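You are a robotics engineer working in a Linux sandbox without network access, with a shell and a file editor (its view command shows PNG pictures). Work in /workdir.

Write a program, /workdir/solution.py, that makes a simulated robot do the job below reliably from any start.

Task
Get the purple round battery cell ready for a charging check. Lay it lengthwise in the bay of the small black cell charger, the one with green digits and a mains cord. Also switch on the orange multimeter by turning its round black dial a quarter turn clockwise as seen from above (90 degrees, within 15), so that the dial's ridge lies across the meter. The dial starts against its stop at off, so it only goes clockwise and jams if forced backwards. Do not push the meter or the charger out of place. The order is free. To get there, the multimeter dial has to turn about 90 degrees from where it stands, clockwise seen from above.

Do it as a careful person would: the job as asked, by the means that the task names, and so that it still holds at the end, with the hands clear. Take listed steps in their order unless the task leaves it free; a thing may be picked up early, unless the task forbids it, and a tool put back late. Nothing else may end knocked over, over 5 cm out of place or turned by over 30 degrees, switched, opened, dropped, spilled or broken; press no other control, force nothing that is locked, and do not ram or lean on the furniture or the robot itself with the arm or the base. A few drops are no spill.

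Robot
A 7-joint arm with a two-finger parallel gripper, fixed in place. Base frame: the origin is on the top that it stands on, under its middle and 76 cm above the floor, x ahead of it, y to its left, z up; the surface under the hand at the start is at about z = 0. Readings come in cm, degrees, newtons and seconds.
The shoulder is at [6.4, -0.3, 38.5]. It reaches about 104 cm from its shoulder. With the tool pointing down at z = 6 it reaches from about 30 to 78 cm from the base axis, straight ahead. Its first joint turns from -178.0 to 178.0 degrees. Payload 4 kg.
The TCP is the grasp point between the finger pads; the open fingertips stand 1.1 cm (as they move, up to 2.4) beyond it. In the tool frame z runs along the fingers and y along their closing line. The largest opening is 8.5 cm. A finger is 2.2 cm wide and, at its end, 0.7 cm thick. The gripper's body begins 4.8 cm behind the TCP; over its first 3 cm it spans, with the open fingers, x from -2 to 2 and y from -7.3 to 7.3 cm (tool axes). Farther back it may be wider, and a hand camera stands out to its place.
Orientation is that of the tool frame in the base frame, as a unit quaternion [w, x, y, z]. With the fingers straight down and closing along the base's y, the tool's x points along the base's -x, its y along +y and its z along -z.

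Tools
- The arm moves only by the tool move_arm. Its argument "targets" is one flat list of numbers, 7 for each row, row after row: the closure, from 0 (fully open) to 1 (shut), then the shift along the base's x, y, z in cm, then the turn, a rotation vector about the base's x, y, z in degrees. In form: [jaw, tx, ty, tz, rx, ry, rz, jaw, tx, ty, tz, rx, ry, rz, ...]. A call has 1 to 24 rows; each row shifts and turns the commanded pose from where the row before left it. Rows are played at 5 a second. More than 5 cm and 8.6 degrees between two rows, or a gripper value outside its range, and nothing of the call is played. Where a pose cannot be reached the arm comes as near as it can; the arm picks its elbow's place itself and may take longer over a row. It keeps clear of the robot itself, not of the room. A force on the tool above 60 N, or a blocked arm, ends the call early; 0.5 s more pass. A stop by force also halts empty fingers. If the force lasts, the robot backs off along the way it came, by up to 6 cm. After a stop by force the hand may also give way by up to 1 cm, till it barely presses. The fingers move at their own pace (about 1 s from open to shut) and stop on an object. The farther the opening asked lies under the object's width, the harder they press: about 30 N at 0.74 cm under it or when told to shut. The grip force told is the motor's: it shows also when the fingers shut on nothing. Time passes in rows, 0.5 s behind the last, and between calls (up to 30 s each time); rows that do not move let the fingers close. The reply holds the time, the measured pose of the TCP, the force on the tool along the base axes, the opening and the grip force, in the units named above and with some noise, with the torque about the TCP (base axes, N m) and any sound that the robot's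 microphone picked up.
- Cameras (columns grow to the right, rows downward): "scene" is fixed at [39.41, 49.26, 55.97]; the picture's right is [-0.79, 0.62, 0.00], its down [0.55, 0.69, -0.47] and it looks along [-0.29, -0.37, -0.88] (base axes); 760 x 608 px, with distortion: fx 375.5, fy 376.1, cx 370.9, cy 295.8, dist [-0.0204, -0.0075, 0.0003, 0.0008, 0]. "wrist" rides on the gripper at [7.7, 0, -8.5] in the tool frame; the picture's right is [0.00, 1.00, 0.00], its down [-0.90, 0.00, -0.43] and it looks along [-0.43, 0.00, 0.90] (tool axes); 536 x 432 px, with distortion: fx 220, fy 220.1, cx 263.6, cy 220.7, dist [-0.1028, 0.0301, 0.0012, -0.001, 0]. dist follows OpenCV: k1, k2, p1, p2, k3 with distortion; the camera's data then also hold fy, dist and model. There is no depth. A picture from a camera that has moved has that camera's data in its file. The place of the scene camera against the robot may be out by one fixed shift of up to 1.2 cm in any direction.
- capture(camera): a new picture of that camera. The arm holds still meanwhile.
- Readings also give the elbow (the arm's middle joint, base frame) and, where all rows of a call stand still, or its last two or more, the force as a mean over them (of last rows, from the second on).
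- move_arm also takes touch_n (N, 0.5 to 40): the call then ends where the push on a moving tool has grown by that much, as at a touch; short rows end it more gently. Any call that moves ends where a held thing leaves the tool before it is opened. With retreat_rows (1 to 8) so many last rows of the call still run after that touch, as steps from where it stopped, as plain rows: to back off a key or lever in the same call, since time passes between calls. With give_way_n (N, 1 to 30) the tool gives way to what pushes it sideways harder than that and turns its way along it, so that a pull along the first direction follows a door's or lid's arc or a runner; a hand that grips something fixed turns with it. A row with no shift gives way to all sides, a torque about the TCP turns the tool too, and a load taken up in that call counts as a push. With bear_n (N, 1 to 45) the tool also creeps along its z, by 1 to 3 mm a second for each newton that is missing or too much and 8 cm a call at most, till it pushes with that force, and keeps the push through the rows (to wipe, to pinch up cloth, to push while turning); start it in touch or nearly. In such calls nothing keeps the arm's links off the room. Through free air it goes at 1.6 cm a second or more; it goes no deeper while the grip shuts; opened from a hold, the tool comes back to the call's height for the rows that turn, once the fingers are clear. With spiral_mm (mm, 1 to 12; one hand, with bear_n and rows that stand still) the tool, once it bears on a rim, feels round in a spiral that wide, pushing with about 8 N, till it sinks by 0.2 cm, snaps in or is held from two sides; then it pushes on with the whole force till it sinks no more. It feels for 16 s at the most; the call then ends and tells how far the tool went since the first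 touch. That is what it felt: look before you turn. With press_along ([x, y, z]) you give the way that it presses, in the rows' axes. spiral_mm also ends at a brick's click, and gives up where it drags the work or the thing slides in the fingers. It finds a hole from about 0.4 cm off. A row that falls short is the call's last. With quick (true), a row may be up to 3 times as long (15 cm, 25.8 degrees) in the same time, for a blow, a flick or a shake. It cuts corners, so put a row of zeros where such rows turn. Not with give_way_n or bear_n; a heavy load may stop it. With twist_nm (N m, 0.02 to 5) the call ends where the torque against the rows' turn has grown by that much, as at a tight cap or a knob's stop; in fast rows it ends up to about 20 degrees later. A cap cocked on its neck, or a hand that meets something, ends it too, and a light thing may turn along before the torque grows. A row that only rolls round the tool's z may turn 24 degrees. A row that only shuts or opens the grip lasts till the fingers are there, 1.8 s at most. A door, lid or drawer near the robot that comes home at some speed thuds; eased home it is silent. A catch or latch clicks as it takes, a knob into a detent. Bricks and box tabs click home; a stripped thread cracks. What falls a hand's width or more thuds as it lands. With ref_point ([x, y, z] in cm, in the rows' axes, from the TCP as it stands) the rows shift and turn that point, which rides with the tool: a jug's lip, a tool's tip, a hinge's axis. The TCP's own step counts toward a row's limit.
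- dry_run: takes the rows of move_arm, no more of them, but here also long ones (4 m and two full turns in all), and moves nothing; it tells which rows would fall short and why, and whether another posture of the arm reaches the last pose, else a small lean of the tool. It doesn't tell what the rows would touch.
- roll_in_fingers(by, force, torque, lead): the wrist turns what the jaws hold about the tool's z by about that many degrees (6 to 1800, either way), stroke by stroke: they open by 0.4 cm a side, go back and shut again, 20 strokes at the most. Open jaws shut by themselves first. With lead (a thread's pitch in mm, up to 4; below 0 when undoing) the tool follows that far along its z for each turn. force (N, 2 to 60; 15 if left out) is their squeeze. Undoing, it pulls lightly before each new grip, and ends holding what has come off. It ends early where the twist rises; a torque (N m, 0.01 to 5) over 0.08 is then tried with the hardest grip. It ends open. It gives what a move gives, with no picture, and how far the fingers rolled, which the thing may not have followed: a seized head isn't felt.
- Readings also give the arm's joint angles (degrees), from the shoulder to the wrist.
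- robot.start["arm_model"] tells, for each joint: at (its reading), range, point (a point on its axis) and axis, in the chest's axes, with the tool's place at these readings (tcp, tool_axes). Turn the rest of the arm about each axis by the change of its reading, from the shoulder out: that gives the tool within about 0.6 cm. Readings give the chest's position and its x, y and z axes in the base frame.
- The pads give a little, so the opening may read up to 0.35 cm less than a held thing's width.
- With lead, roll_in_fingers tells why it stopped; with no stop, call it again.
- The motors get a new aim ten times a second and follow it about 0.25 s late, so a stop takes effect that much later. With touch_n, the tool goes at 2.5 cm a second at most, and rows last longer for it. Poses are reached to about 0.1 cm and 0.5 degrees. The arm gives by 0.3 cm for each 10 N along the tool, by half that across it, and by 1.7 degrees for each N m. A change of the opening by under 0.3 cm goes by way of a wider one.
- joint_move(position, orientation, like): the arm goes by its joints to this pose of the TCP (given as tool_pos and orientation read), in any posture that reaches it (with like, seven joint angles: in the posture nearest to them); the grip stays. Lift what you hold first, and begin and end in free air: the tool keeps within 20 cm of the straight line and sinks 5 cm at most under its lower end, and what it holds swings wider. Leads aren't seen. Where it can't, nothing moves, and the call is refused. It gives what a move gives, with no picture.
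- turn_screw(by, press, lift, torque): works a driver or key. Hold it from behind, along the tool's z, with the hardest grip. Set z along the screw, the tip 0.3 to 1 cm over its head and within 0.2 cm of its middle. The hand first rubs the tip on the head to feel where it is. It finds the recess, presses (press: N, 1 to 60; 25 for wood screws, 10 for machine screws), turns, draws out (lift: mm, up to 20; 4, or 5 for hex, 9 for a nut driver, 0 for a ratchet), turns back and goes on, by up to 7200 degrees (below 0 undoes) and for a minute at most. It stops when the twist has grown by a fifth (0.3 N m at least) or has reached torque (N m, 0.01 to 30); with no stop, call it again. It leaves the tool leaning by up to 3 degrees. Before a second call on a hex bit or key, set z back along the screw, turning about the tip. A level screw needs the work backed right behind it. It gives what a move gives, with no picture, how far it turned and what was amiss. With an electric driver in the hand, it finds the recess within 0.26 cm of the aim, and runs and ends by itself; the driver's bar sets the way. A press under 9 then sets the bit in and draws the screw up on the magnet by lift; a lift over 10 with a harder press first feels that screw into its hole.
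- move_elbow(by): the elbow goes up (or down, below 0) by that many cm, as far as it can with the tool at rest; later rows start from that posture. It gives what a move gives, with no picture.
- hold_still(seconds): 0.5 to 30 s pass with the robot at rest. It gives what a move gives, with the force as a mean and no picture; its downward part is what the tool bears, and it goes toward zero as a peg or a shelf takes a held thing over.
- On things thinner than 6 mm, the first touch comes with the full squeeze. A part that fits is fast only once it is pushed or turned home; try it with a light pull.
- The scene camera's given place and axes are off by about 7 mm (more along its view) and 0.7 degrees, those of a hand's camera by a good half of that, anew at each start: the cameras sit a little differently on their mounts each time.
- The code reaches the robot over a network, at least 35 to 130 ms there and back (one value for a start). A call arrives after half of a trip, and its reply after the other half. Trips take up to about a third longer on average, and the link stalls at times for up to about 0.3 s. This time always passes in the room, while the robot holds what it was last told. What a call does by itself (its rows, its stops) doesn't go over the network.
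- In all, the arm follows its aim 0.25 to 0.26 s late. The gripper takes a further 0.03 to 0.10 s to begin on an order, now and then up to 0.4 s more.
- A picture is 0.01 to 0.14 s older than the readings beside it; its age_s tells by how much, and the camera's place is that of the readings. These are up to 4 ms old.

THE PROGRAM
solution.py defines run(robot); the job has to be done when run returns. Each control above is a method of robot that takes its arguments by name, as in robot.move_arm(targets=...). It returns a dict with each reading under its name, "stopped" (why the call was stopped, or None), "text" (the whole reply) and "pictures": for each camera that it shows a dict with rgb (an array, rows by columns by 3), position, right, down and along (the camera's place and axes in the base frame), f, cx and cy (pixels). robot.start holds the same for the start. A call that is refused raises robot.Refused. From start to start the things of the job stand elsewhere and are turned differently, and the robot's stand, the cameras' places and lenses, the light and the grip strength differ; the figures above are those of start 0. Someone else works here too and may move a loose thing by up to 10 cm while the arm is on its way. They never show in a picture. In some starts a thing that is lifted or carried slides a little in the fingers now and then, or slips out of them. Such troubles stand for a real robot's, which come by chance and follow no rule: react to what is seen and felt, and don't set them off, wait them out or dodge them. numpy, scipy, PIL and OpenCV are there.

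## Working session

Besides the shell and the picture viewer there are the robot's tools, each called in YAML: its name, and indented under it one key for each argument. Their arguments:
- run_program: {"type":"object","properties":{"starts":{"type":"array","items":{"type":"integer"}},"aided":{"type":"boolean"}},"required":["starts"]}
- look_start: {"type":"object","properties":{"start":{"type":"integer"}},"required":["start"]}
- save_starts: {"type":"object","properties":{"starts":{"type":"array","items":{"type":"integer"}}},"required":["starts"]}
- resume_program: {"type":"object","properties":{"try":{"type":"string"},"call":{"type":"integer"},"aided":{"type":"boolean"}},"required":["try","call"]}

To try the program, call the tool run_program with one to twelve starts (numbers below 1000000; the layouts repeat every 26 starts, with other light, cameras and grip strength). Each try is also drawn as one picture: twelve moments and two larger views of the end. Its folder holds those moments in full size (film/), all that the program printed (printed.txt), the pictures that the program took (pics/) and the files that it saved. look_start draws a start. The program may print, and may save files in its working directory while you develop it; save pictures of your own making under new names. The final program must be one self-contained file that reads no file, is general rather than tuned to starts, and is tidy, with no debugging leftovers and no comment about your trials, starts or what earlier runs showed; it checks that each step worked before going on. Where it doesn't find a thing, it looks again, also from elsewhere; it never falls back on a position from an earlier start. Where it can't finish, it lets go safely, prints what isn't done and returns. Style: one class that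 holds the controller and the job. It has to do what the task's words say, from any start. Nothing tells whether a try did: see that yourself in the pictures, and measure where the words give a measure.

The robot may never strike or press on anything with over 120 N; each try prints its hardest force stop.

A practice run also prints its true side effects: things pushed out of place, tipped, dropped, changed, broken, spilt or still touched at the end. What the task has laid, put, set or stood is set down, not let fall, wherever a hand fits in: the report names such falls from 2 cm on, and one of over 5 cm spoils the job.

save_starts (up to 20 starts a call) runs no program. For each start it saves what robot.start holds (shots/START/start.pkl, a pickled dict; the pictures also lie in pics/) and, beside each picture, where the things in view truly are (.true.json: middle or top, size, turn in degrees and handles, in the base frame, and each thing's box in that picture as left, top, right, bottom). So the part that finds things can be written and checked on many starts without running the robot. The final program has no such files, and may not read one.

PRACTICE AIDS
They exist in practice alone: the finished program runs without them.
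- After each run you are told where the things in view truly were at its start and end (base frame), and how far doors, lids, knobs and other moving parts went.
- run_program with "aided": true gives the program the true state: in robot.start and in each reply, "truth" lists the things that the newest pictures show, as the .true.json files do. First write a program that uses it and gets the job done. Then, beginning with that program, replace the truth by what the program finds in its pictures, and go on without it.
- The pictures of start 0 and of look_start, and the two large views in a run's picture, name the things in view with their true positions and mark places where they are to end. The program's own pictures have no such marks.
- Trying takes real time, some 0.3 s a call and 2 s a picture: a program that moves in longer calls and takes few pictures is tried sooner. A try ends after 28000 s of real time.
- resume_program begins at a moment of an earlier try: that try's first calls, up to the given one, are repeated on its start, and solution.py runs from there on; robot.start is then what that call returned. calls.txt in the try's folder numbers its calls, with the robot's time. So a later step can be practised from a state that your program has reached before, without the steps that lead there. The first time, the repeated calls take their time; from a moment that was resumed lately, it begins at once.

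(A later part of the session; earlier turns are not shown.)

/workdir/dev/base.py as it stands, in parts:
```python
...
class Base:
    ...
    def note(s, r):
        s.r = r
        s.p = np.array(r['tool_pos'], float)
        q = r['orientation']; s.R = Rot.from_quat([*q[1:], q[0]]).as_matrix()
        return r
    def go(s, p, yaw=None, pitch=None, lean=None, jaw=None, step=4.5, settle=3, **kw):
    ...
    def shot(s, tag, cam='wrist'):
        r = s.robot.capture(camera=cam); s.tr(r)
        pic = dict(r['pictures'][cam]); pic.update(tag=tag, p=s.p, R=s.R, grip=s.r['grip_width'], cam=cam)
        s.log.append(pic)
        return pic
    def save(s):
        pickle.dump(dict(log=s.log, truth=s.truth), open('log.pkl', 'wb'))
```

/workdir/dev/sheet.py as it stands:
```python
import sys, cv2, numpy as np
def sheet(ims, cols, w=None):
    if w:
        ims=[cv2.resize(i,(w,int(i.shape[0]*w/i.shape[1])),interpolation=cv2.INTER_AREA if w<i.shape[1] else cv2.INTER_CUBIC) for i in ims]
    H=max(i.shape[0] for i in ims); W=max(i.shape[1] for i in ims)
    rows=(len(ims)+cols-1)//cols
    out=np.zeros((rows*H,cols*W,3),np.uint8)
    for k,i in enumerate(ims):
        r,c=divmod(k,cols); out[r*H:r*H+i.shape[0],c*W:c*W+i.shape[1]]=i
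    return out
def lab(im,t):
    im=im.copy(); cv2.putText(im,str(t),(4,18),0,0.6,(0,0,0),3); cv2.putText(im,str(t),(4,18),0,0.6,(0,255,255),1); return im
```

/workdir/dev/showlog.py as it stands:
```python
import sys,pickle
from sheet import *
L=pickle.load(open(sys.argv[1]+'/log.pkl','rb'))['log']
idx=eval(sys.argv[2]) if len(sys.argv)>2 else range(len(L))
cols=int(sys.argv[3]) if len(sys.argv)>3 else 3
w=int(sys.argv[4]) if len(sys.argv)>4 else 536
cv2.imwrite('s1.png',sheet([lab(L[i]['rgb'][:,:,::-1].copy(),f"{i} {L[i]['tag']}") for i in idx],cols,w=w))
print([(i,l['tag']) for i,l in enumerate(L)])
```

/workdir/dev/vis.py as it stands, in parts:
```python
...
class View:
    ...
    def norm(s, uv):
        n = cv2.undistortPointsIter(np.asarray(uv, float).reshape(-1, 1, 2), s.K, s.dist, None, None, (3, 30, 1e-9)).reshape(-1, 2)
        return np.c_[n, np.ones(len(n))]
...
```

```bash
cd /workdir; head -62 runs/005_start3/printed.txt | cut -c1-220; cd dev; python3 showlog.py ../runs/005_start3 "[5,6,7,8,9,10,11,12,13]"
```

```text
go [45.78 -8.52 33.  ] -360.0 0.0 0.0 -> [45.65, -8.62, 33.04] [ 0.  0. -0.] [  19   20   42  101  -15   64 -152] F [-0.5, -0.5, 0.7] T [-0.01, 0.01, 0.01] 8.53 0.1 
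go [45. 16. 30.] -90 0.0 0.0 -> [45.1, 15.95, 29.84] [-0.2 -0.  -0.3] [  7  24 -21 100  10  58  58] F [0.0, -0.4, -0.3] T [-0.03, 0.05, -0.01] 8.53 0.1 
time_s: 14.8
tool_pos: [47.99, 16.09, 24.97]
orientation: [0.001, 1.0, -0.001, 0.0]
force: [-0.5, -0.6, 0.2]
wrist_torque: [0.01, 0.01, -0.02]
grip_width: 8.53
finger_force: 0.1
joint angles: [20.9, 28.8, 0.1, 99.4, 0.1, 51.9, -20.9]
elbow: [24.96, 6.82, 75.24]
chest position: [-0.02, -0.01, 38.46]
chest axes: [[1.0, 0.0, 0.0], [0.0, 1.0, 0.0], [0.0, 0.0, 1.0]]
go [48. 16. 20.] -180 0.0 0.0 -> [47.99, 15.9, 19.98] [-0.1  0.1 -0.1] [ 21  34   0 103   0  44 -21] F [0.3, -0.2, -0.1] T [-0.03, 0.02, 0.01] 8.53 0.1 
[47.99, 15.9, 19.97]
[47.99, 15.9, 19.97]
[47.99, 15.9, 19.97]
go [48. 16. 14.] -270 0.0 0.0 -> [48.1, 16.01, 14.08] [ 0.  -0.2  0.2] [ 36  41  23 106 -25  38 -88] F [-0.1, 0.2, 0.7] T [-0.02, -0.03, 0.02] 8.53 0.1 
go [56. 16. 14.] -90 0.0 0.0 -> [55.88, 16.0, 14.02] [ 0.  -0.2 -0. ] [  3  50 -26  89  27  48  51] F [-0.9, 1.0, -0.2] T [0.0, -0.02, -0.01] 8.53 0.1 
go [47.9 11.  10. ] -180 0.0 0.0 -> [47.81, 11.03, 10.12] [0.5 0.  0.1] [ 13  43  -1 110   1  27 -15] F [-0.1, -0.3, 0.0] T [0.02, 0.01, 0.01] 8.53 0.1 
go [44.  3.  4.] -180 0.0 0.0 -> [43.92, 2.97, 3.72] [-0.3 -0.1 -0. ] [  4  50  -1 119   4  10  -9] F [-0.3, 0.6, 0.3] T [0.02, -0.04, 0.01] 0.0 18.6 
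STOP stopped in row 17: the force on the tool changed by as much as was asked; the commanded pose now lies on the row's line, as far along as the tool got
go [44.  3.  1.] -180 0.0 0.0 -> [43.97, 3.04, 2.39] [ 0.1  0.1 -0. ] [  3  52  -1 119   4   9  -8] F [0.4, -0.5, -1.4] T [-0.03, -0.02, 0.0] 0.0 19.2 
time_s: 39.0
tool_pos: [43.97, 3.04, 2.39]
orientation: [-0.001, 1.0, 0.0, -0.001]
force: [0.4, -0.5, -1.4]
wrist_torque: [-0.03, -0.02, 0.0]
grip_width: 0.0
finger_force: 19.2
joint angles: [3.4, 52.0, -1.1, 118.9, 4.5, 9.1, -8.5]
elbow: [39.29, 1.3, 64.19]
joints allow a turn about the tool's z of: [240.0, -250.0]
chest position: [-0.02, -0.01, 38.46]
chest axes: [[1.0, 0.0, 0.0], [0.0, 1.0, 0.0], [0.0, 0.0, 1.0]]
stopped in row 17: the force on the tool changed by as much as was asked; the commanded pose now lies on the row's line, as far along as the tool got
go [44.  3.  4.] -180 0.0 0.0 -> [43.97, 2.88, 3.85] [ 0.1  0.1 -0. ] [  3  50  -1 119   4  11  -8] F [0.4, 0.1, 0.9] T [-0.05, -0.05, 0.0] 1.67 0.1 
STOP stopped in row 19: the force on the tool changed by as much as was asked; the commanded pose now lies on the row's line, as far along as the tool got
go [44.  3.  1.] -180 0.0 0.0 -> [43.97, 2.9, 2.43] [ 0.1  0.  -0. ] [  3  52  -1 119   4   9  -8] F [0.4, 0.1, 0.0] T [0.02, -0.01, -0.02] 1.67 0.1 

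go [44.  3.  4.] -180 0.0 0.0 -> [44.05, 2.94, 3.99] [-0.3  0.1 -0. ] [  4  50  -1 119   4  12  -9] F [-0.2, 0.5, 0.2] T [0.02, -0.02, 0.02] 3.4 0.1 
STOP stopped in row 19: the force on the tool changed by as much as was asked; the commanded pose now lies on the row's line, as far along as the tool got
go [44.  3.  1.] -180 0.0 0.0 -> [43.98, 3.01, 2.31] [ 0.1  0.  -0. ] [  4  52  -1 119   4   9  -8] F [0.2, -0.5, -0.1] T [0.03, 0.02, -0.02] 3.4 0.0 

go [44.  3.  9.] -180 0.0 0.0 -> [44.01, 2.96, 9.07] [ 0.1 -0.1 -0. ] [  3  42  -2 120   4  18  -8] F [-0.1, 0.1, 0.1] T [0.0, 0.02, 0.03] 3.4 0.1 
go [52.9 11.   9. ] -180 0.0 0.0 -> [53.07, 11.1, 9.11] [ 0.1 -0.1 -0. ] [ 12  48  -1  99   1  32 -14] F [0.0, 0.5, -0.9] T [0.02, 0.0, 0.01] 2.63 0.1 
STOP stopped in row 3: the force on the tool changed by as much as was asked; the commanded pose now lies on the row's line, as far along as the tool got
go [52.9 11.   4.5] -180 0.0 0.0 -> [52.7, 10.99, 5.27] [-0.3 -0.  -0. ] [ 13  52   0 100   2  28 -15] F [0.4, 1.1, 0.5] T [0.02, 0.02, 0.0] 2.63 0.0 
go [52.9  11.    5.47] -180 0.0 0.0 -> [52.9, 11.03, 5.48] [ 0.1 -0.1 -0. ] [ 12  52  -1 100   2  28 -14] F [0.6, 0.3, 0.2] T [0.0, 0.01, 0.0] 2.63 0.1 
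go [52.9  11.03  5.48] -180 0.0 0.0 -> [52.9, 11.02, 5.48] [ 0.1 -0.1 -0. ] [ 12  52  -1 100   2  28 -14] F [0.0, 0.0, -0.8] T [-0.01, 0.0, 0.02] 0.61 24.2 
go [52.9  11.02  5.48] -195 0.0 0.0 -> [52.91, 11.07, 5.49] [ 0.   0.1 -0.2] [ 15  52   3  99  -4  28 -24] F [0.5, -0.4, 0.3] T [0.02, -0.13, -0.04] 0.61 24.3 
go [52.9  11.02  5.48] -210 0.0 0.0 -> [52.86, 11.07, 5.48] [-0.  -0.1 -0. ] [ 17  52   6 100 -10  28 -34] F [-0.2, 0.2, -0.2] T [-0.04, -0.02, -0.06] 0.61 24.6 
go [52.9  11.02  5.48] -225 0.0 0.0 -> [52.99, 10.95, 5.53] [0.1 0.2 0.1] [ 19  53   9  99 -16  29 -44] F [0.1, 0.7, -0.4] T [-0.02, 0.0, 0.02] 0.61 23.9 
go [52.9  11.02  5.48] -240 0.0 0.0 -> [52.87, 11.04, 5.47] [-0.1 -0.1  0.3] [ 22  53  13 100 -21  30 -55] F [0.8, 0.2, 0.4] T [-0.03, -0.04, 0.02] 0.61 24.2 
go [52.9  11.02  5.48] -255 0.0 0.0 -> [52.88, 10.99, 5.47] [-0.   0.2 -0.5] [ 24  53  17 100 -27  31 -66] F [0.0, -0.5, -0.8] T [-0.04, 0.01, -0.02] 0.61 24.6 
go [52.9  11.02  5.48] -270 0.0 0.0 -> [52.88, 11.05, 5.51] [-0.   0.2  0.2] [ 26  54  20 100 -32  32 -76] F [0.1, 0.0, 0.2] T [-0.02, -0.02, 0.02] 0.61 24.4 
go [52.9  11.02  5.48] -270 0.0 0.0 -> [52.89, 11.05, 5.52] [-0.   0.2  0.2] [ 26  54  20 100 -32  32 -76] F [0.2, 0.6, -0.2] T [0.0, 0.03, 0.0] 2.08 0.1 
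go [52.9  11.02 11.48] -270 0.0 0.0 -> [52.84, 10.98, 11.46] [-0.1 -0.4  0.2] [ 29  47  24 100 -28  39 -78] F [0.7, 0.9, -0.6] T [0.0, 0.0, -0.01] 2.08 0.1 
{'name': 'multimeter dial', 'centre': [52.9, 11.0, 2.9], 'handles': [[52.9, 11.0, 3.3]], 'moves': 'turns', 'axis': [0.0, 0.0, -1.0], 'pivot': [52.9, 11.0, 2.7], 'now': 44.3, 'shut_open': [0.0, 180.0]} {'name': 'multimete
go [47.9 11.  10. ] -180 0.0 0.0 -> [47.93, 11.08, 10.07] [-0.3  0.1 -0.5] [ 15  44   1 109   0  27 -15] F [0.5, 0.1, -1.3] T [-0.02, 0.01, -0.01] 8.49 0.0 
go [43.7 17.4 10.9] -268.0 0.0 0.0 -> [43.82, 17.24, 10.85] [ 0.3 -0.4  0.3] [ 40  43  23 114 -33  30 -81] F [0.4, 0.2, 1.0] T [0.01, -0.04, 0.0] 8.49 0.0 
go [43.8 14.4  4.9] -268.0 0.0 0.0 -> [43.87, 14.4, 4.84] [-0.1  0.2  0.1] [ 32  50  16 115 -37  20 -74] F [0.4, -0.5, -0.6] T [0.02, -0.01, 0.01] 8.49 0.0 
[(0, 'hi90'), (1, 'mid180'), (2, 'mid270'), (3, 'mid90'), (4, 'dial10'), (5, 'grip'), (6, 'turned'), (7, 'dial10'), (8, 'cell10'), (9, 'cell end'), (10, 'cell10'), (11, 'cell end'), (12, 'cell4'), (13, 'cellgrip'), (14, 'cellheld'), (15, 'carry')]
```

View /workdir/dev/s1.png

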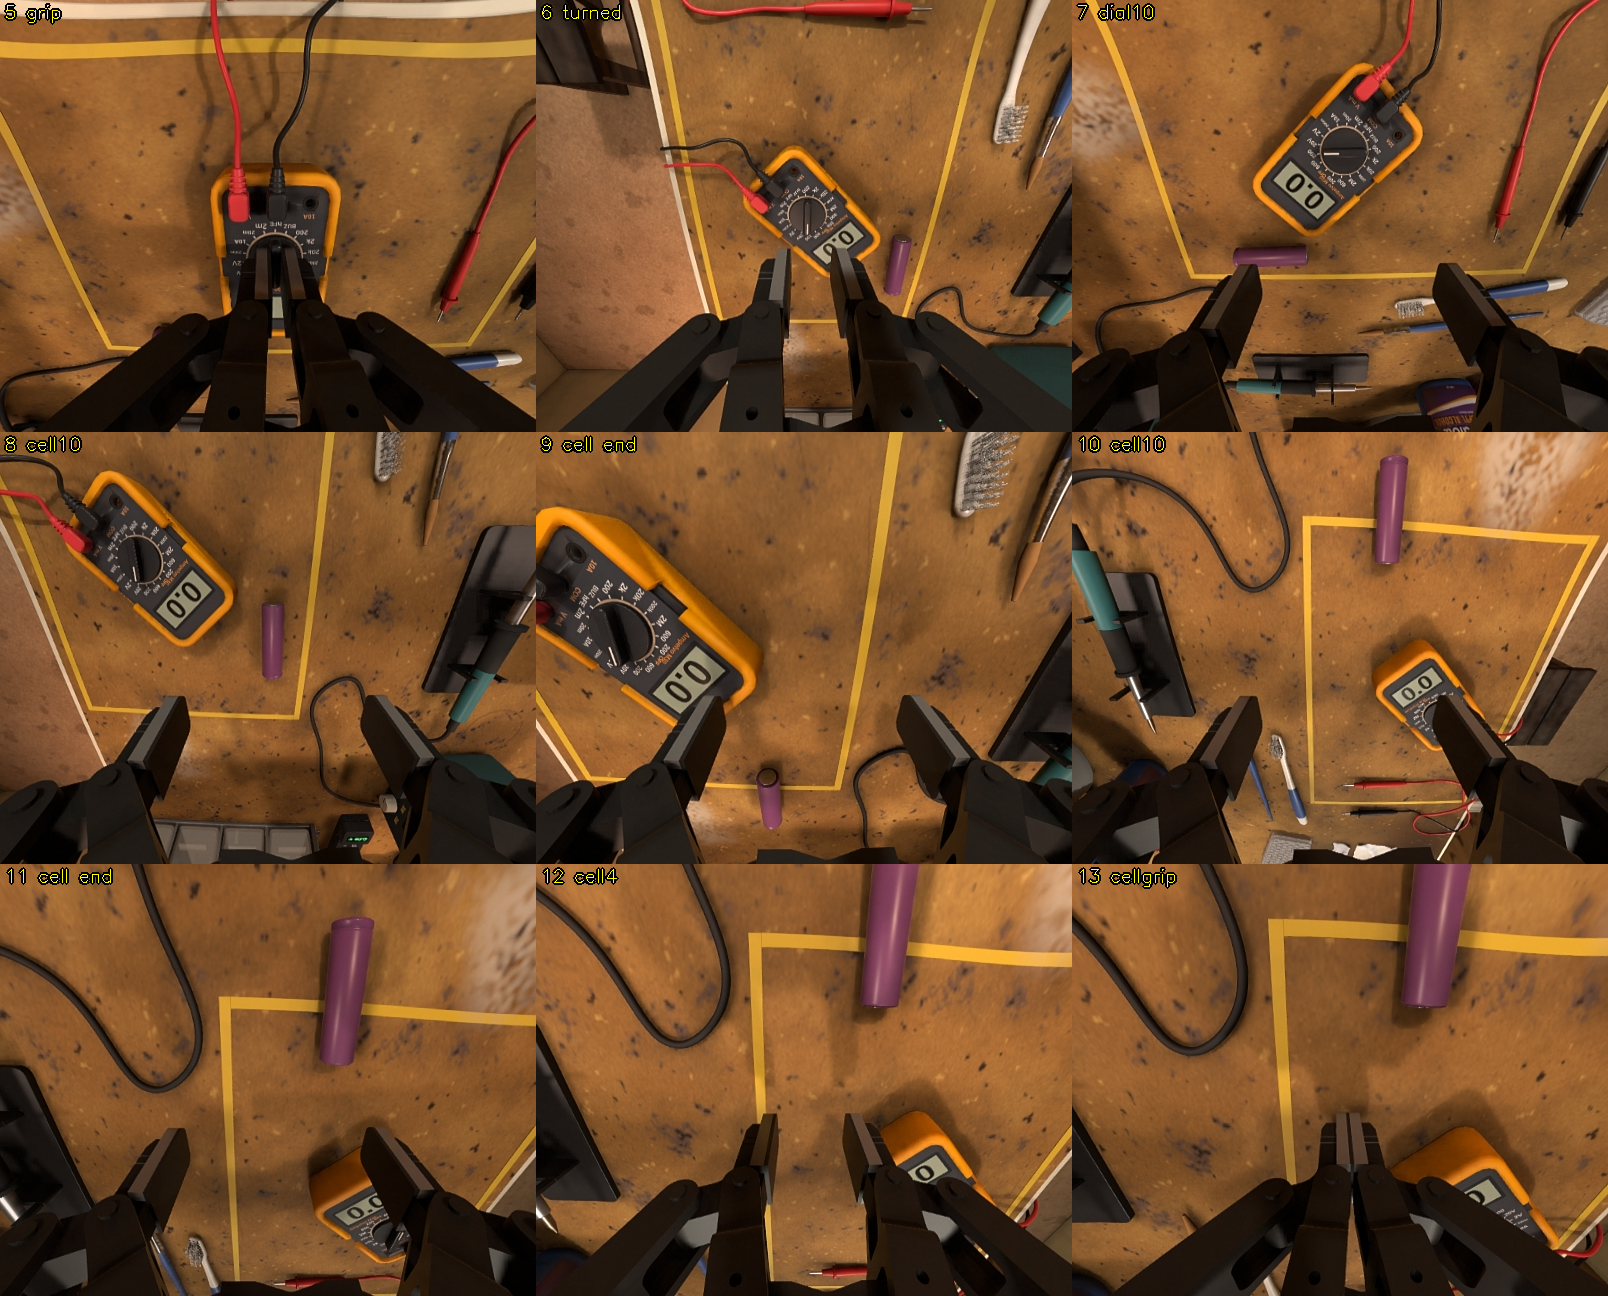

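```bash
cd /workdir; cat dev/base.py > solution.py; cat >> solution.py <<'E'

def run(robot):
    b = Base(robot)
    T = b.truth
    dial = np.array(T['multimeter dial']['centre']); bay = np.array(T['cell charger bay']['top'])
    b.go([b.p[0], b.p[1], 33], settle=0)
    r = robot.joint_move(position=[48, dial[1] + 5, 30], orientation=[0, 1, 0, 0], like=[18, 30, 0, 95, 0, 55, -18]); b.note(r); b.yaw = -180
    b.go([dial[0] - 5, dial[1], 10], -180, settle=0); b.shot('dial10')
    b.go([dial[0], dial[1], 7], jaw=0.78, settle=1)
    b.go([dial[0], dial[1], 5.7], settle=0)
    b.go([dial[0], dial[1], 4.9], step=0.1, touch_n=3, settle=0)
    b.go([dial[0], dial[1], b.p[2] + 0.1], jaw=0.95, settle=3)
    r = b.note(robot.move_arm(targets=[0.95, 0, 0, 0, 0, 0, 0] * 6, bear_n=12)); print(r['text'])
    for k in range(3):
        r = b.note(robot.move_arm(targets=[0.95, 0, 0, 0, 0, 0, -6] * 5, bear_n=12)); print(r['tool_pos'], r['force'], r['wrist_torque'], r['grip_width'], r['finger_force'], r['text'].split('\n')[-1])
    b.yaw = -270
    b.go(b.p + [0, 0, 0.3], jaw=0.8, settle=2)
    b.go([dial[0], dial[1] + 5, 11], jaw=0.4); b.shot('turned')
    print(T['multimeter dial'], T.get('multimeter'))
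    for k in range(4):
        cell = np.array(T['round cell']['centre']); cy = T['round cell']['yaw']
        yaw = (cy + 180 + 330) % 360 - 330
        b.go(cell + [0, 0, 9], yaw, settle=0); b.shot('cell10')
        b.go(cell + [0, 0, 4.5], yaw, jaw=0.6, settle=0); b.shot('cell4')
        if np.linalg.norm(cell - T['round cell']['centre']) < 0.3: break
        b.go(b.p + [0, 0, 6], settle=0)
    b.go(cell + [0, 0, 2.0], jaw=0.6, step=0.5, settle=0)
    b.go(cell + [0, 0, 2.0], jaw=0.6, step=0.5, settle=0); b.shot('cellopen')
    b.go(b.p, jaw=1, settle=4); b.shot('cellgrip')
    b.go(cell + [0, 0, 9], settle=0); b.shot('cellheld')
    print(T['round cell'])
    b.go([38, bay[1] - 22, 13], -270, settle=0)
    b.go([28, bay[1] - 10, 13], -270, lean=-10, settle=0); b.shot('carry')
    b.go([29.5 - 0.35, bay[1], 8], settle=0); b.shot('above')
    b.go([29.5 - 0.35, bay[1] + 0.1, 6], settle=0); b.shot('above'); b.shot('sc', 'scene')
    print(T['round cell'])
    b.save()
E
```

```text
(no output)
```

run_program:
  starts: [3]
  aided: true

```text
start 3: the program crashed; ended at 43 s after 33 calls; force stops 0; side effects: none; picture: runs/006_start3/film.png
truly, at the start (base frame, cm): round cell middle [43.7, 17.4, 0.9], turned 92.0 degrees; cell charger bay top [29.5, 53.1, 1.0], turned 90.0 degrees; multimeter dial middle [52.9, 11.0, 2.9], turned to -0.0 degrees (shut 0.0, open 180.0); alcohol spray trigger middle [19.0, -8.1, 18.0], turned to -0.0 degrees (shut 0.0, open 20.0); test probe middle [49.0, -10.0, 0.5], turned 180.0 degrees; test probe middle [49.0, -3.0, 0.5], turned -180.0 degrees; toothbrush middle [38.0, -4.0, 0.8], turned 98.0 degrees; alcohol spray middle [19.0, -5.0, 11.2], turned 90.0 degrees; flux brush middle [33.5,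 -2.0, 0.5], turned 94.0 degrees; tissue scrap middle [45.7, -23.1, 0.2], its own corners [[46.7, -26.4, 0.1], [47.1, -21.7, 0.5], [44.0, -20.7, 0.1], [43.7, -24.3, 0.2]], 100% lying open; bright round cell middle [40.9, -28.6, 2.5], turned 70.0 degrees; folded bubble wrap middle [35.7, -23.6, 0.8], turned 73.0 degrees; test lead plug middle [56.7, 11.0, 2.6], turned 90.0 degrees; card reader case lid middle [40.8, -27.5, 1.5], turned 117.0 degrees; enamel wire middle [41.9, -29.2, 2.2]; multimeter middle [52.0, 11.0, 1.3], turned 90.0 degrees
truly, at the end (base frame, cm): round cell middle [41.9, 21.1, 0.9], turned 145.0 degrees; cell charger bay top [29.5, 53.1, 1.0], turned 90.0 degrees; multimeter dial middle [52.9, 11.0, 2.9], turned to 89.4 degrees (shut 0.0, open 180.0); multimeter middle [52.0, 11.0, 1.3], turned 90.0 degrees; test lead plug middle [56.8, 12.7, 2.6], turned 90.0 degrees; soldering iron cord middle [33.4, 30.5, 0.5]; test lead plug middle [56.8, 11.0, 2.6], turned 90.0 degrees; soldering station switch middle [28.0, 33.6, 1.5], turned to -22.0 degrees (shut -22.0, open 22.0); soldering iron middle [25.0, 16.4, 2.5], turned -90.0 degrees; soldering iron stand middle [25.0, 15.0, 1.9], turned -90.0 degrees; test probe middle [49.0, -3.0, 0.5], turned 180.0 degrees; flux brush middle [33.5, -2.0, 0.5], turned 94.0 degrees; soldering station middle [21.0, 37.0, 4.0], turned 90.0 degrees; toothbrush middle [38.0, -4.0, 0.8], turned 98.0 degrees; cell charger sprung contact middle [29.5, 49.8, 2.0], slid to -0.0 (shut 0.0, open 0.4); third second small parts cabinet drawer middle [46.3, 55.7, 8.9], slid to 0.0 (shut 0.0, open 12.5)
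truly, parts that move: multimeter dial turns from 0 (shut) to 180 (open) degrees: -0 at the start, -0.1 to 89.8 on the way, 89.4 at the end; alcohol spray trigger turns from 0 (shut) to 20 (open) degrees: -0 at the start, -0 to -0 on the way, -0 at the end; soldering station switch turns from -22 (shut) to 22 (open) degrees: -22 at the start, -22 to -22 on the way, -22 at the end; top second small parts cabinet drawer slides from 0 (shut) to 125 (open) mm: 0 at the start, 0 to 0 on the way, 0 at the end; soldering heat dial turns from -100 (shut) to 100 (open) degrees: -100 at the start, -100 to -100 on the way, -100 at the end; third second small parts cabinet drawer slides from 0 (shut) to 125 (open) mm: 0 at the start, 0 to 0 on the way, 0 at the end; cell charger sprung contact slides from 0 (shut) to 4 (open) mm: -0 at the start, -0 to -0 on the way, -0 at the end; bottom second small parts cabinet drawer slides from 0 (shut) to 125 (open) mm: 0 at the start, 0 to 0 on the way, 0 at the end
[ 0.1  0.2 -0.2] [ 13  51 -16 112  34  22  36] F [-0.6, 0.5, -0.8] T [-0.05, -0.05, 0.0] 3.39 0.1 
go [43.7  17.42 11.33] -88.0 0.0 0.0 -> [43.57, 17.43, 11.37] [ 0.2 -0.1 -0.2] [ 10  43 -22 112  31  30  39] F [1.3, 0.7, 0.0] T [0.0, 0.03, 0.01] 3.39 0.2 
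go [46.6 22.7  9.9] -86.0 0.0 0.0 -> [46.69, 22.77, 9.95] [-0.2  0.2 -0.2] [ 15  49 -23 102  30  36  39] F [0.0, -0.3, -0.3] T [-0.02, -0.01, -0.03] 3.39 0.0 
go [46.6 22.7  5.4] -86.0 0.0 0.0 -> [46.72, 22.64, 5.33] [ 0.  -0.2  0.3] [ 16  54 -19 102  33  29  37] F [-0.5, -0.1, -0.7] T [0.03, 0.02, 0.0] 3.39 0.0 
go [46.6 22.7  2.9] -86.0 0.0 0.0 -> [46.54, 22.65, 2.92] [ 0.  -0.2 -0.2] [ 18  56 -17 102  34  26  35] F [0.5, -0.9, 0.1] T [-0.02, 0.04, 0.02] 3.39 0.0 
go [46.6 22.7  2.9] -86.0 0.0 0.0 -> [46.59, 22.76, 2.93] [0.2 0.3 0.3] [ 17  57 -18 102  34  27  36] F [-0.3, -0.1, 0.1] T [0.0, 0.01, 0.0] 3.39 0.1 
go [46.59 22.76  2.93] -86.0 0.0 0.0 -> [46.62, 22.83, 2.91] [ 0.1 -0.1 -0.2] [ 18  56 -17 102  34  26  35] F [0.1, 0.4, 0.0] T [0.04, -0.01, 0.03] 1.76 24.8 
go [46.6 22.7  9.9] -86.0 0.0 0.0 -> [46.46, 22.72, 10.08] [-0.4 -0.1 -0.2] [ 15  48 -22 102  30  36  38] F [-0.3, 0.3, -1.4] T [0.01, -0.04, 0.01] 1.76 0.1 
{'name': 'round cell', 'centre': [46.5, 22.7, 8.0], 'size': [6.6, 1.7, 1.7], 'yaw': 94.0, 'tilt': 1, 'foot_top_z': [7.1, 8.9]}
STOP stopped in row 3: the held thing left the tool; the commanded pose is now the measured one
go [38.  31.1 13. ] -270 0.0 0.0 -> [45.97, 23.27, 10.18] [-1.000e-01 -4.000e-01  1.729e+02] [ 17  48 -20 103  26  34  30] F [0.1, 1.0, -0.1] T [-0.05, 0.02, -0.04] 0.0 20.3 
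Traceback (most recent call last):
  File "solution.py", line 85, in run
    b.go([28, bay[1] - 10, 13], -270, lean=-10, settle=0); b.shot('carry')
    ~~~~^^^^^^^^^^^^^^^^^^^^^^^^^^^^^^^^^^^^^^^^^^^^^^^^^
  File "solution.py", line 42, in go
    r = s.note(s.robot.move_arm(targets=[float(v) for row in rows[k:k + 24] for v in row], **kw))
               ~~~~~~~~~~~~~~~~^^^^^^^^^^^^^^^^^^^^^^^^^^^^^^^^^^^^^^^^^^^^^^^^^^^^^^^^^^^^^^^^^
Refused: row 1 steps farther than a row can; nothing moved
```

```bash
cd /workdir; head -40 runs/006_start3/printed.txt | cut -c1-220; ls runs/006_start3/pics | grep png | tr '\n' ' '; cd dev; python3 -c "
from sheet import *
import glob
f=sorted(glob.glob('../runs/006_start3/pics/*wrist.png'))[-6:]
cv2.imwrite('s1.png',sheet([lab(cv2.imread(x),x[-13:]) for x in f],3))"
```

```text
go [45.78 -8.52 33.  ] -360.0 0.0 0.0 -> [45.71, -8.67, 33.08] [ 0.  0. -0.] [  19   20   42  101  -15   64 -152] F [-0.6, -0.6, 0.9] T [0.0, -0.03, -0.01] 8.53 0.0 
go [47.9 11.  10. ] -180 0.0 0.0 -> [47.94, 10.9, 10.02] [0.2 0.  0.2] [ 13  44  -2 109   2  27 -16] F [-1.2, -1.0, -1.1] T [0.06, -0.08, -0.01] 8.53 0.0 
go [52.9 11.   7. ] -180 0.0 0.0 -> [52.79, 11.0, 6.85] [-0.2  0.1  0.1] [ 12  51  -1 100   3  30 -15] F [-0.2, 1.5, -0.3] T [-0.01, 0.01, 0.0] 1.82 0.1 
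go [52.9 11.   5.7] -180 0.0 0.0 -> [52.9, 11.01, 5.7] [ 0.2  0.  -0. ] [ 12  52  -2  99   2  28 -15] F [-0.2, 1.0, 0.4] T [-0.01, -0.01, -0.03] 1.82 0.1 
STOP stopped in row 9: the force on the tool changed by as much as was asked; the commanded pose now lies on the row's line, as far along as the tool got
go [52.9 11.   4.9] -180 0.0 0.0 -> [52.98, 11.12, 5.32] [-0.1 -0.3 -0. ] [ 12  53  -1  99   3  28 -16] F [-0.3, -0.3, 1.4] T [-0.01, -0.01, 0.03] 1.82 0.1 
go [52.9  11.    5.42] -180 0.0 0.0 -> [52.95, 10.96, 5.37] [-0.   0.2  0.1] [ 12  53  -2  99   3  28 -15] F [1.0, -0.6, -1.2] T [0.03, -0.06, 0.01] 0.57 3.3 
time_s: 17.5
tool_pos: [52.92, 10.97, 5.31]
orientation: [0.0, 1.0, 0.001, -0.001]
force: [-5.3, -1.0, 12.1]
mean force: [-3.46, -0.98, 10.86]
wrist_torque: [0.0, 0.08, -0.01]
grip_width: 0.57
finger_force: 3.0
joint angles: [12.0, 52.8, -1.5, 99.1, 2.5, 28.3, -15.1]
elbow: [38.87, 6.21, 63.77]
joints allow a turn about the tool's z of: [220.0, -240.0]
chest position: [-0.03, -0.01, 38.46]
chest axes: [[1.0, 0.0, 0.0002], [0.0, 1.0, 0.0], [-0.0002, 0.0, 1.0]]
[52.91, 10.94, 5.31] [-2.5, -1.4, 12.0] [-0.03, 0.05, -0.01] 0.57 2.8 heard: click
[52.9, 10.92, 5.31] [-3.1, -0.8, 11.0] [-0.04, 0.09, -0.03] 0.57 2.3 heard: click, click
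[52.91, 10.87, 5.32] [-3.2, -0.7, 11.3] [-0.08, 0.06, 0.02] 0.57 3.3 heard: click
go [52.91 10.87  5.62] -270 0.0 0.0 -> [52.94, 10.93, 5.31] [-0.1  0.2 -0.2] [ 26  54  20 100 -31  32 -77] F [-1.1, -1.0, 5.9] T [0.0, 0.01, 0.0] 1.71 0.1 
go [52.9 16.  11. ] -270 0.0 0.0 -> [52.84, 16.17, 10.71] [-0.1  0.2 -0.2] [ 34  49  25  97 -29  41 -85] F [-0.9, -0.5, -0.5] T [-0.01, 0.01, 0.04] 5.09 0.0 
{'name': 'multimeter dial', 'centre': [52.9, 11.0, 2.9], 'handles': [[52.9, 11.0, 3.3]], 'moves': 'turns', 'axis': [0.0, 0.0, -1.0], 'pivot': [52.9, 11.0, 2.7], 'now': 89.4, 'shut_open': [0.0, 180.0]} {'name': 'multimete
go [43.7 17.4  9.9] -88.0 0.0 0.0 -> [43.61, 17.06, 9.75] [-0.1 -0.1  0.3] [ 10  45 -20 113  32  28  38] F [0.6, 1.0, 0.0] T [-0.04, -0.01, 0.01] 5.09 0.0 
go [43.7 17.4  5.4] -88.0 0.0 0.0 -> [43.7, 17.42, 5.33] [ 0.1  0.2 -0.2] [ 13  51 -16 112  34  22  36] F [-0.6, 0.5, -0.8] T [-0.05, -0.05, 0.0] 3.39 0.1 
go [43.7  17.42 11.33] -88.0 0.0 0.0 -> [43.57, 17.43, 11.37] [ 0.2 -0.1 -0.2] [ 10  43 -22 112  31  30  39] F [1.3, 0.7, 0.0] T [0.0, 0.03, 0.01] 3.39 0.2 
go [46.6 22.7  9.9] -86.0 0.0 0.0 -> [46.69, 22.77, 9.95] [-0.2  0.2 -0.2] [ 15  49 -23 102  30  36  39] F [0.0, -0.3, -0.3] T [-0.02, -0.01, -0.03] 3.39 0.0 
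go [46.6 22.7  5.4] -86.0 0.0 0.0 -> [46.72, 22.64, 5.33] [ 0.  -0.2  0.3] [ 16  54 -19 102  33  29  37] F [-0.5, -0.1, -0.7] T [0.03, 0.02, 0.0] 3.39 0.0 
go [46.6 22.7  2.9] -86.0 0.0 0.0 -> [46.54, 22.65, 2.92] [ 0.  -0.2 -0.2] [ 18  56 -17 102  34  26  35] F [0.5, -0.9, 0.1] T [-0.02, 0.04, 0.02] 3.39 0.0 
go [46.6 22.7  2.9] -86.0 0.0 0.0 -> [46.59, 22.76, 2.93] [0.2 0.3 0.3] [ 17  57 -18 102  34  27  36] F [-0.3, -0.1, 0.1] T [0.0, 0.01, 0.0] 3.39 0.1 
go [46.59 22.76  2.93] -86.0 0.0 0.0 -> [46.62, 22.83, 2.91] [ 0.1 -0.1 -0.2] [ 18  56 -17 102  34  26  35] F [0.1, 0.4, 0.0] T [0.04, -0.01, 0.03] 1.76 24.8 
go [46.6 22.7  9.9] -86.0 0.0 0.0 -> [46.46, 22.72, 10.08] [-0.4 -0.1 -0.2] [ 15  48 -22 102  30  36  38] F [-0.3, 0.3, -1.4] T [0.01, -0.04, 0.01] 1.76 0.1 
{'name': 'round cell', 'centre': [46.5, 22.7, 8.0], 'size': [6.6, 1.7, 1.7], 'yaw': 94.0, 'tilt': 1, 'foot_top_z': [7.1, 8.9]}
STOP stopped in row 3: the held thing left the tool; the commanded pose is now the measured one
go [38.  31.1 13. ] -270 0.0 0.0 -> [45.97, 23.27, 10.18] [-1.000e-01 -4.000e-01  1.729e+02] [ 17  48 -20 103  26  34  30] F [0.1, 1.0, -0.1] T [-0.05, 0.02, -0.04] 0.0 20.3 
Traceback (most recent call last):
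000_scene.png 000_wrist.png 005_wrist.png 018_wrist.png 021_wrist.png 023_wrist.png 026_wrist.png 029_wrist.png 032_wrist.png 034_wrist.png 037_wrist.png 
```

View /workdir/dev/s1.png

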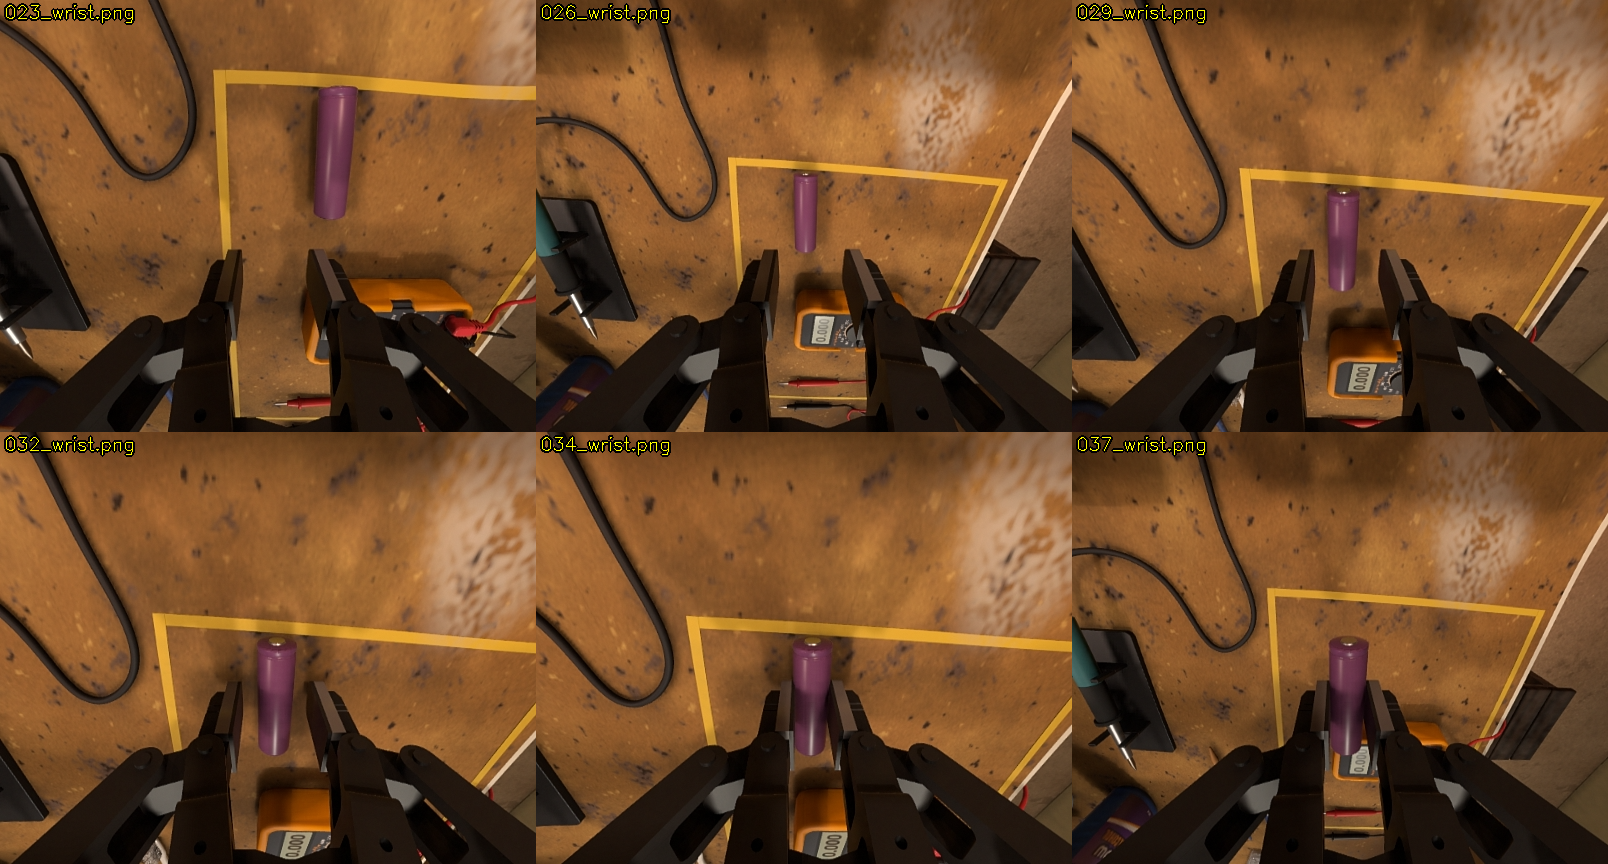

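```bash
cd /workdir; cat dev/base.py > solution.py; cat >> solution.py <<'E'

def run(robot):
    b = Base(robot)
    T = b.truth
    dial = np.array(T['multimeter dial']['centre']); bay = np.array(T['cell charger bay']['top'])
    b.go([b.p[0], b.p[1], 33], settle=0)
    r = robot.joint_move(position=[48, dial[1] + 5, 30], orientation=[0, 1, 0, 0], like=[18, 30, 0, 95, 0, 55, -18]); b.note(r); b.yaw = -180
    b.go([dial[0] - 5, dial[1] + 5, 14], -180, settle=0); b.shot('c1')
    b.go([dial[0] - 5, dial[1] + 12, 14], -270, settle=0); b.shot('c2')
    b.go([dial[0] - 5, dial[1] + 2, 20], -90, settle=0); b.shot('c3')
    for k in range(4):
        cell = np.array(T['round cell']['centre']); cy = T['round cell']['yaw']
        yaw = (cy + 180 + 330) % 360 - 330
        b.go(cell + [0, 0, 9], yaw, settle=0); b.shot('cell10')
        b.go(cell + [0, 0, 4.5], yaw, jaw=0.6, settle=0); b.shot('cell4')
        if np.linalg.norm(cell - T['round cell']['centre']) < 0.3: break
        b.go(b.p + [0, 0, 6], settle=0)
    b.go(cell + [0, 0, 2.0], jaw=0.6, step=0.5, settle=0)
    b.go(b.p, jaw=1, settle=4); b.shot('cellgrip')
    off = b.R.T @ (cell - b.p); print('off', off)
    b.go(cell + [0, 0, 6], settle=0); b.shot('cellheld')
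    print(T['round cell'])
    b.go([40, bay[1] - 22, 7], -270, settle=0)
    b.go([38, bay[1] - 20, 12], -270, settle=0)
    b.go([28, bay[1] - 10, 12], -270, lean=-10, settle=0); b.shot('carry')
    b.go(bay + [0, 0, 5] - b.R @ off, settle=0); b.shot('above')
    b.go(bay + [0, 0, 3] - b.R @ off, settle=0); b.shot('above'); b.shot('sc', 'scene')
    print(T['round cell'], b.p + b.R @ off)
    b.save()
E
```

```text
(no output)
```

run_program:
  starts: [0]
  aided: true

```text
start 0: the program ran to its end; ended at 42 s after 31 calls; force stops 2, the hardest at 80 N; side effects: cell purple is still touched; picture: runs/007_start0/film.png
truly, at the start (base frame, cm): round cell middle [47.4, 28.2, 0.9], turned -13.0 degrees; cell charger bay top [29.5, 58.1, 1.0], turned 90.0 degrees; multimeter dial middle [52.9, 16.0, 2.9], turned to -0.0 degrees (shut 0.0, open 180.0); top left small parts cabinet drawer middle [39.4, 60.7, 21.5], slid to 0.0 (shut 0.0, open 12.5); top second small parts cabinet drawer middle [46.3, 60.7, 21.5], slid to 0.0 (shut 0.0, open 12.5); second left small parts cabinet drawer middle [39.4, 60.7, 15.2], slid to 0.0 (shut 0.0, open 12.5); second second small parts cabinet drawer middle [46.3, 60.7, 15.2], slid to 0.0 (shut 0.0, open 12.5); top third small parts cabinet drawer middle [53.3, 60.7, 21.5], slid to 0.0 (shut 0.0, open 12.5); soldering station middle [21.0, 42.0, 4.0], turned 90.0 degrees; soldering heat dial middle [27.7, 43.5, 2.4], turned to -100.0 degrees (shut -100.0, open 100.0); soldering station switch middle [28.0, 38.6, 1.5], turned to -22.0 degrees (shut -22.0, open 22.0); third left small parts cabinet drawer middle [39.4, 60.7, 8.9], slid to 0.0 (shut 0.0, open 12.5); soldering iron cord middle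 [33.5, 35.5, 0.5]; second third small parts cabinet drawer middle [53.3, 60.7, 15.2], slid to 0.0 (shut 0.0, open 12.5); third second small parts cabinet drawer middle [46.3, 60.7, 8.9], slid to 0.0 (shut 0.0, open 12.5); top right small parts cabinet drawer middle [60.2, 60.7, 21.5], slid to 0.0 (shut 0.0, open 12.5)
truly, at the end (base frame, cm): round cell middle [29.1, 52.6, 6.8], turned -96.0 degrees; multimeter dial middle [52.9, 16.0, 2.9], turned to -0.0 degrees (shut 0.0, open 180.0); cell charger middle [29.5, 56.5, 1.3], turned 0.0 degrees; soldering heat dial middle [27.7, 43.5, 2.4], turned to -100.0 degrees (shut -100.0, open 100.0); third left small parts cabinet drawer middle [39.4, 60.7, 8.9], slid to 0.0 (shut 0.0, open 12.5); second left small parts cabinet drawer middle [39.4, 60.7, 15.2], slid to 0.0 (shut 0.0, open 12.5); soldering station middle [21.0, 42.0, 4.0], turned 90.0 degrees; bottom left small parts cabinet drawer middle [39.4, 60.7, 2.6], slid to 0.0 (shut 0.0, open 12.5); cell charger plug middle [29.5, 68.8, 7.0], turned 0.0 degrees; cell charger cord middle [29.4, 65.9, 1.3]; soldering station switch middle [28.0, 38.6, 1.5], turned to -22.0 degrees (shut -22.0, open 22.0); soldering station cord middle [17.3, 58.7, 0.7]; top left small parts cabinet drawer middle [39.4, 60.7, 21.5], slid to 0.0 (shut 0.0, open 12.5); third second small parts cabinet drawer middle [46.3, 60.7, 8.9], slid to 0.0 (shut 0.0, open 12.5); soldering iron cord middle [33.5, 35.5, 0.5]; second second small parts cabinet drawer middle [46.3, 60.7, 15.2], slid to 0.0 (shut 0.0, open 12.5)
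truly, parts that move: multimeter dial turns from 0 (shut) to 180 (open) degrees: -0 at the start, -0 to -0 on the way, -0 at the end; top left small parts cabinet drawer slides from 0 (shut) to 125 (open) mm: 0 at the start, 0 to 0 on the way, 0 at the end; top second small parts cabinet drawer slides from 0 (shut) to 125 (open) mm: 0 at the start, 0 to 0 on the way, 0 at the end; second left small parts cabinet drawer slides from 0 (shut) to 125 (open) mm: 0 at the start, 0 to 0 on the way, 0 at the end; second second small parts cabinet drawer slides from 0 (shut) to 125 (open) mm: 0 at the start, 0 to 0 on the way, 0 at the end; top third small parts cabinet drawer slides from 0 (shut) to 125 (open) mm: 0 at the start, 0 to 0 on the way, 0 at the end; soldering heat dial turns from -100 (shut) to 100 (open) degrees: -100 at the start, -100 to -100 on the way, -100 at the end; soldering station switch turns from -22 (shut) to 22 (open) degrees: -22 at the start, -22 to -22 on the way, -22 at the end
 0.1 -0.4 -0.1] [ 38  54   6  96  -9  31 -40] F [0.6, -0.3, -0.2] T [0.0, 0.02, 0.01] 3.37 0.0 
go [47.5  28.21 11.44] -193.0 0.0 0.0 -> [47.56, 28.12, 11.51] [-0.2 -0.1  0.4] [ 38  47   7  95  -8  38 -40] F [0.2, 0.3, -0.3] T [0.01, 0.01, -0.02] 3.37 0.0 
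go [53.9 34.2  9.9] -194.0 0.0 0.0 -> [53.86, 34.1, 9.87] [-0.1  0.4 -0.3] [ 39  57   8  74  -8  50 -44] F [0.1, 0.4, 0.2] T [-0.02, 0.0, -0.01] 3.37 0.0 
go [53.9 34.2  5.4] -194.0 0.0 0.0 -> [53.83, 34.28, 5.38] [ 0.2 -0.1  0.3] [ 39  61   7  75  -9  44 -43] F [0.5, -1.1, 0.4] T [0.02, 0.01, -0.01] 3.37 0.1 
go [53.9 34.2  2.9] -194.0 0.0 0.0 -> [53.88, 34.21, 2.9] [ 0.2 -0.1 -0.3] [ 39  64   7  75  -9  42 -43] F [-0.2, -0.4, -0.2] T [-0.01, 0.01, -0.01] 3.37 0.0 
go [53.88 34.21  2.9 ] -194.0 0.0 0.0 -> [53.86, 34.16, 2.92] [-0.1  0.1 -0.3] [ 39  64   7  74  -9  43 -43] F [0.0, 0.2, -0.2] T [-0.01, 0.02, 0.0] 1.8 30.3 
off [ 0.03243162 -0.05312636  2.01983311]
go [53.9 34.2  6.9] -194.0 0.0 0.0 -> [54.02, 34.2, 7.0] [-0.1  0.1  0.3] [ 39  60   7  74  -9  47 -43] F [0.6, 0.5, -0.5] T [0.0, 0.03, 0.04] 1.8 30.3 
{'name': 'round cell', 'centre': [54.0, 34.2, 5.0], 'size': [6.6, 1.7, 1.7], 'yaw': -14.0, 'tilt': 0, 'foot_top_z': [4.1, 5.8]}
go [40.  36.1  7. ] -270 0.0 0.0 -> [39.93, 36.19, 6.87] [-0.2 -0.2 -0.3] [  62   54   25   97  -34   37 -109] F [-0.3, -0.7, -0.7] T [0.02, 0.01, -0.01] 1.8 30.1 
go [38.  38.1 12. ] -270 0.0 0.0 -> [37.93, 38.14, 11.93] [0.2 0.2 0.3] [  67   48   28   96  -31   43 -113] F [0.7, -0.5, -0.9] T [-0.01, 0.0, 0.0] 1.8 30.2 
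go [28.  48.1 12. ] -270 0.0 -10 -> [28.13, 48.05, 12.02] [-0.1  0.1 -0.2] [  74   53   25   84  -34   57 -126] F [-0.5, 0.2, 0.1] T [-0.01, -0.01, -0.01] 1.8 29.4 
STOP stopped in row 3: the force on the tool passed its limit at 80 N (the readings are from after the stop); the commanded pose is now the measured one
go [29.8  58.13  8.  ] -270 0.0 -10 -> [28.82, 52.27, 10.21] [ 0.1  0.8 -4. ] [  73   59   24   74  -36   60 -132] F [0.1, 0.7, 1.5] T [-0.1, -0.01, 0.05] 1.8 29.8 
STOP stopped in row 2: the force on the tool passed its limit at 61 N (the readings are from after the stop); the commanded pose is now the measured one
go [29.83 58.11  5.99] -270 0.0 -10 -> [29.42, 52.51, 9.31] [ 0.3 -2.5 -5.6] [  75   59   26   76  -35   56 -134] F [-1.2, -1.2, 0.4] T [0.12, -0.1, -0.1] 1.8 29.9 
{'name': 'round cell', 'centre': [29.1, 52.6, 6.8], 'size': [6.6, 1.7, 1.7], 'yaw': -96.0, 'tilt': 8, 'foot_top_z': [5.8, 7.8]} [29.2086233  52.51391659  7.3002974 ]
```

```bash
cd /workdir; python3 - <<'E'
t=open('solution.py').read()
t=t.replace("lean=-10","lean=10").replace("b.go(bay + [0, 0, 5] - b.R @ off, settle=0)","b.go(bay + [0, 0, 5] - b.R @ off, settle=0, touch_n=8, step=1)").replace("b.go(bay + [0, 0, 3] - b.R @ off, settle=0)","b.go(bay + [0, 0, 3] - b.R @ off, settle=0, touch_n=8, step=1)")
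t=t.replace("    b.save()","""    b.go(bay + [0, 0, 3] - b.R @ off, settle=0)
    for z in np.arange(2.7, 0.85, -0.15):
        r = b.go(bay + [0, 0.1, z] - b.R @ off, settle=2, touch_n=6)
        print('   cell', np.round(b.p + b.R @ off, 2), r.get('mean force'))
        if r['stopped'] or r['force'][2] > 6: break
    b.shot('down'); print(T['round cell'], T['cell charger'], T.get('cell charger sprung contact'))
    b.go(b.p, jaw=0.72, settle=3); b.shot('open'); print(T['round cell'], T['cell charger'], T.get('cell charger sprung contact'))
    b.go(b.p - 4 * b.R[:, 2], settle=0); b.shot('up'); print(T['round cell'], T['cell charger'], T.get('cell charger sprung contact'))
    b.save()""")
open('solution.py','w').write(t)
E
```

```text
(no output)
```

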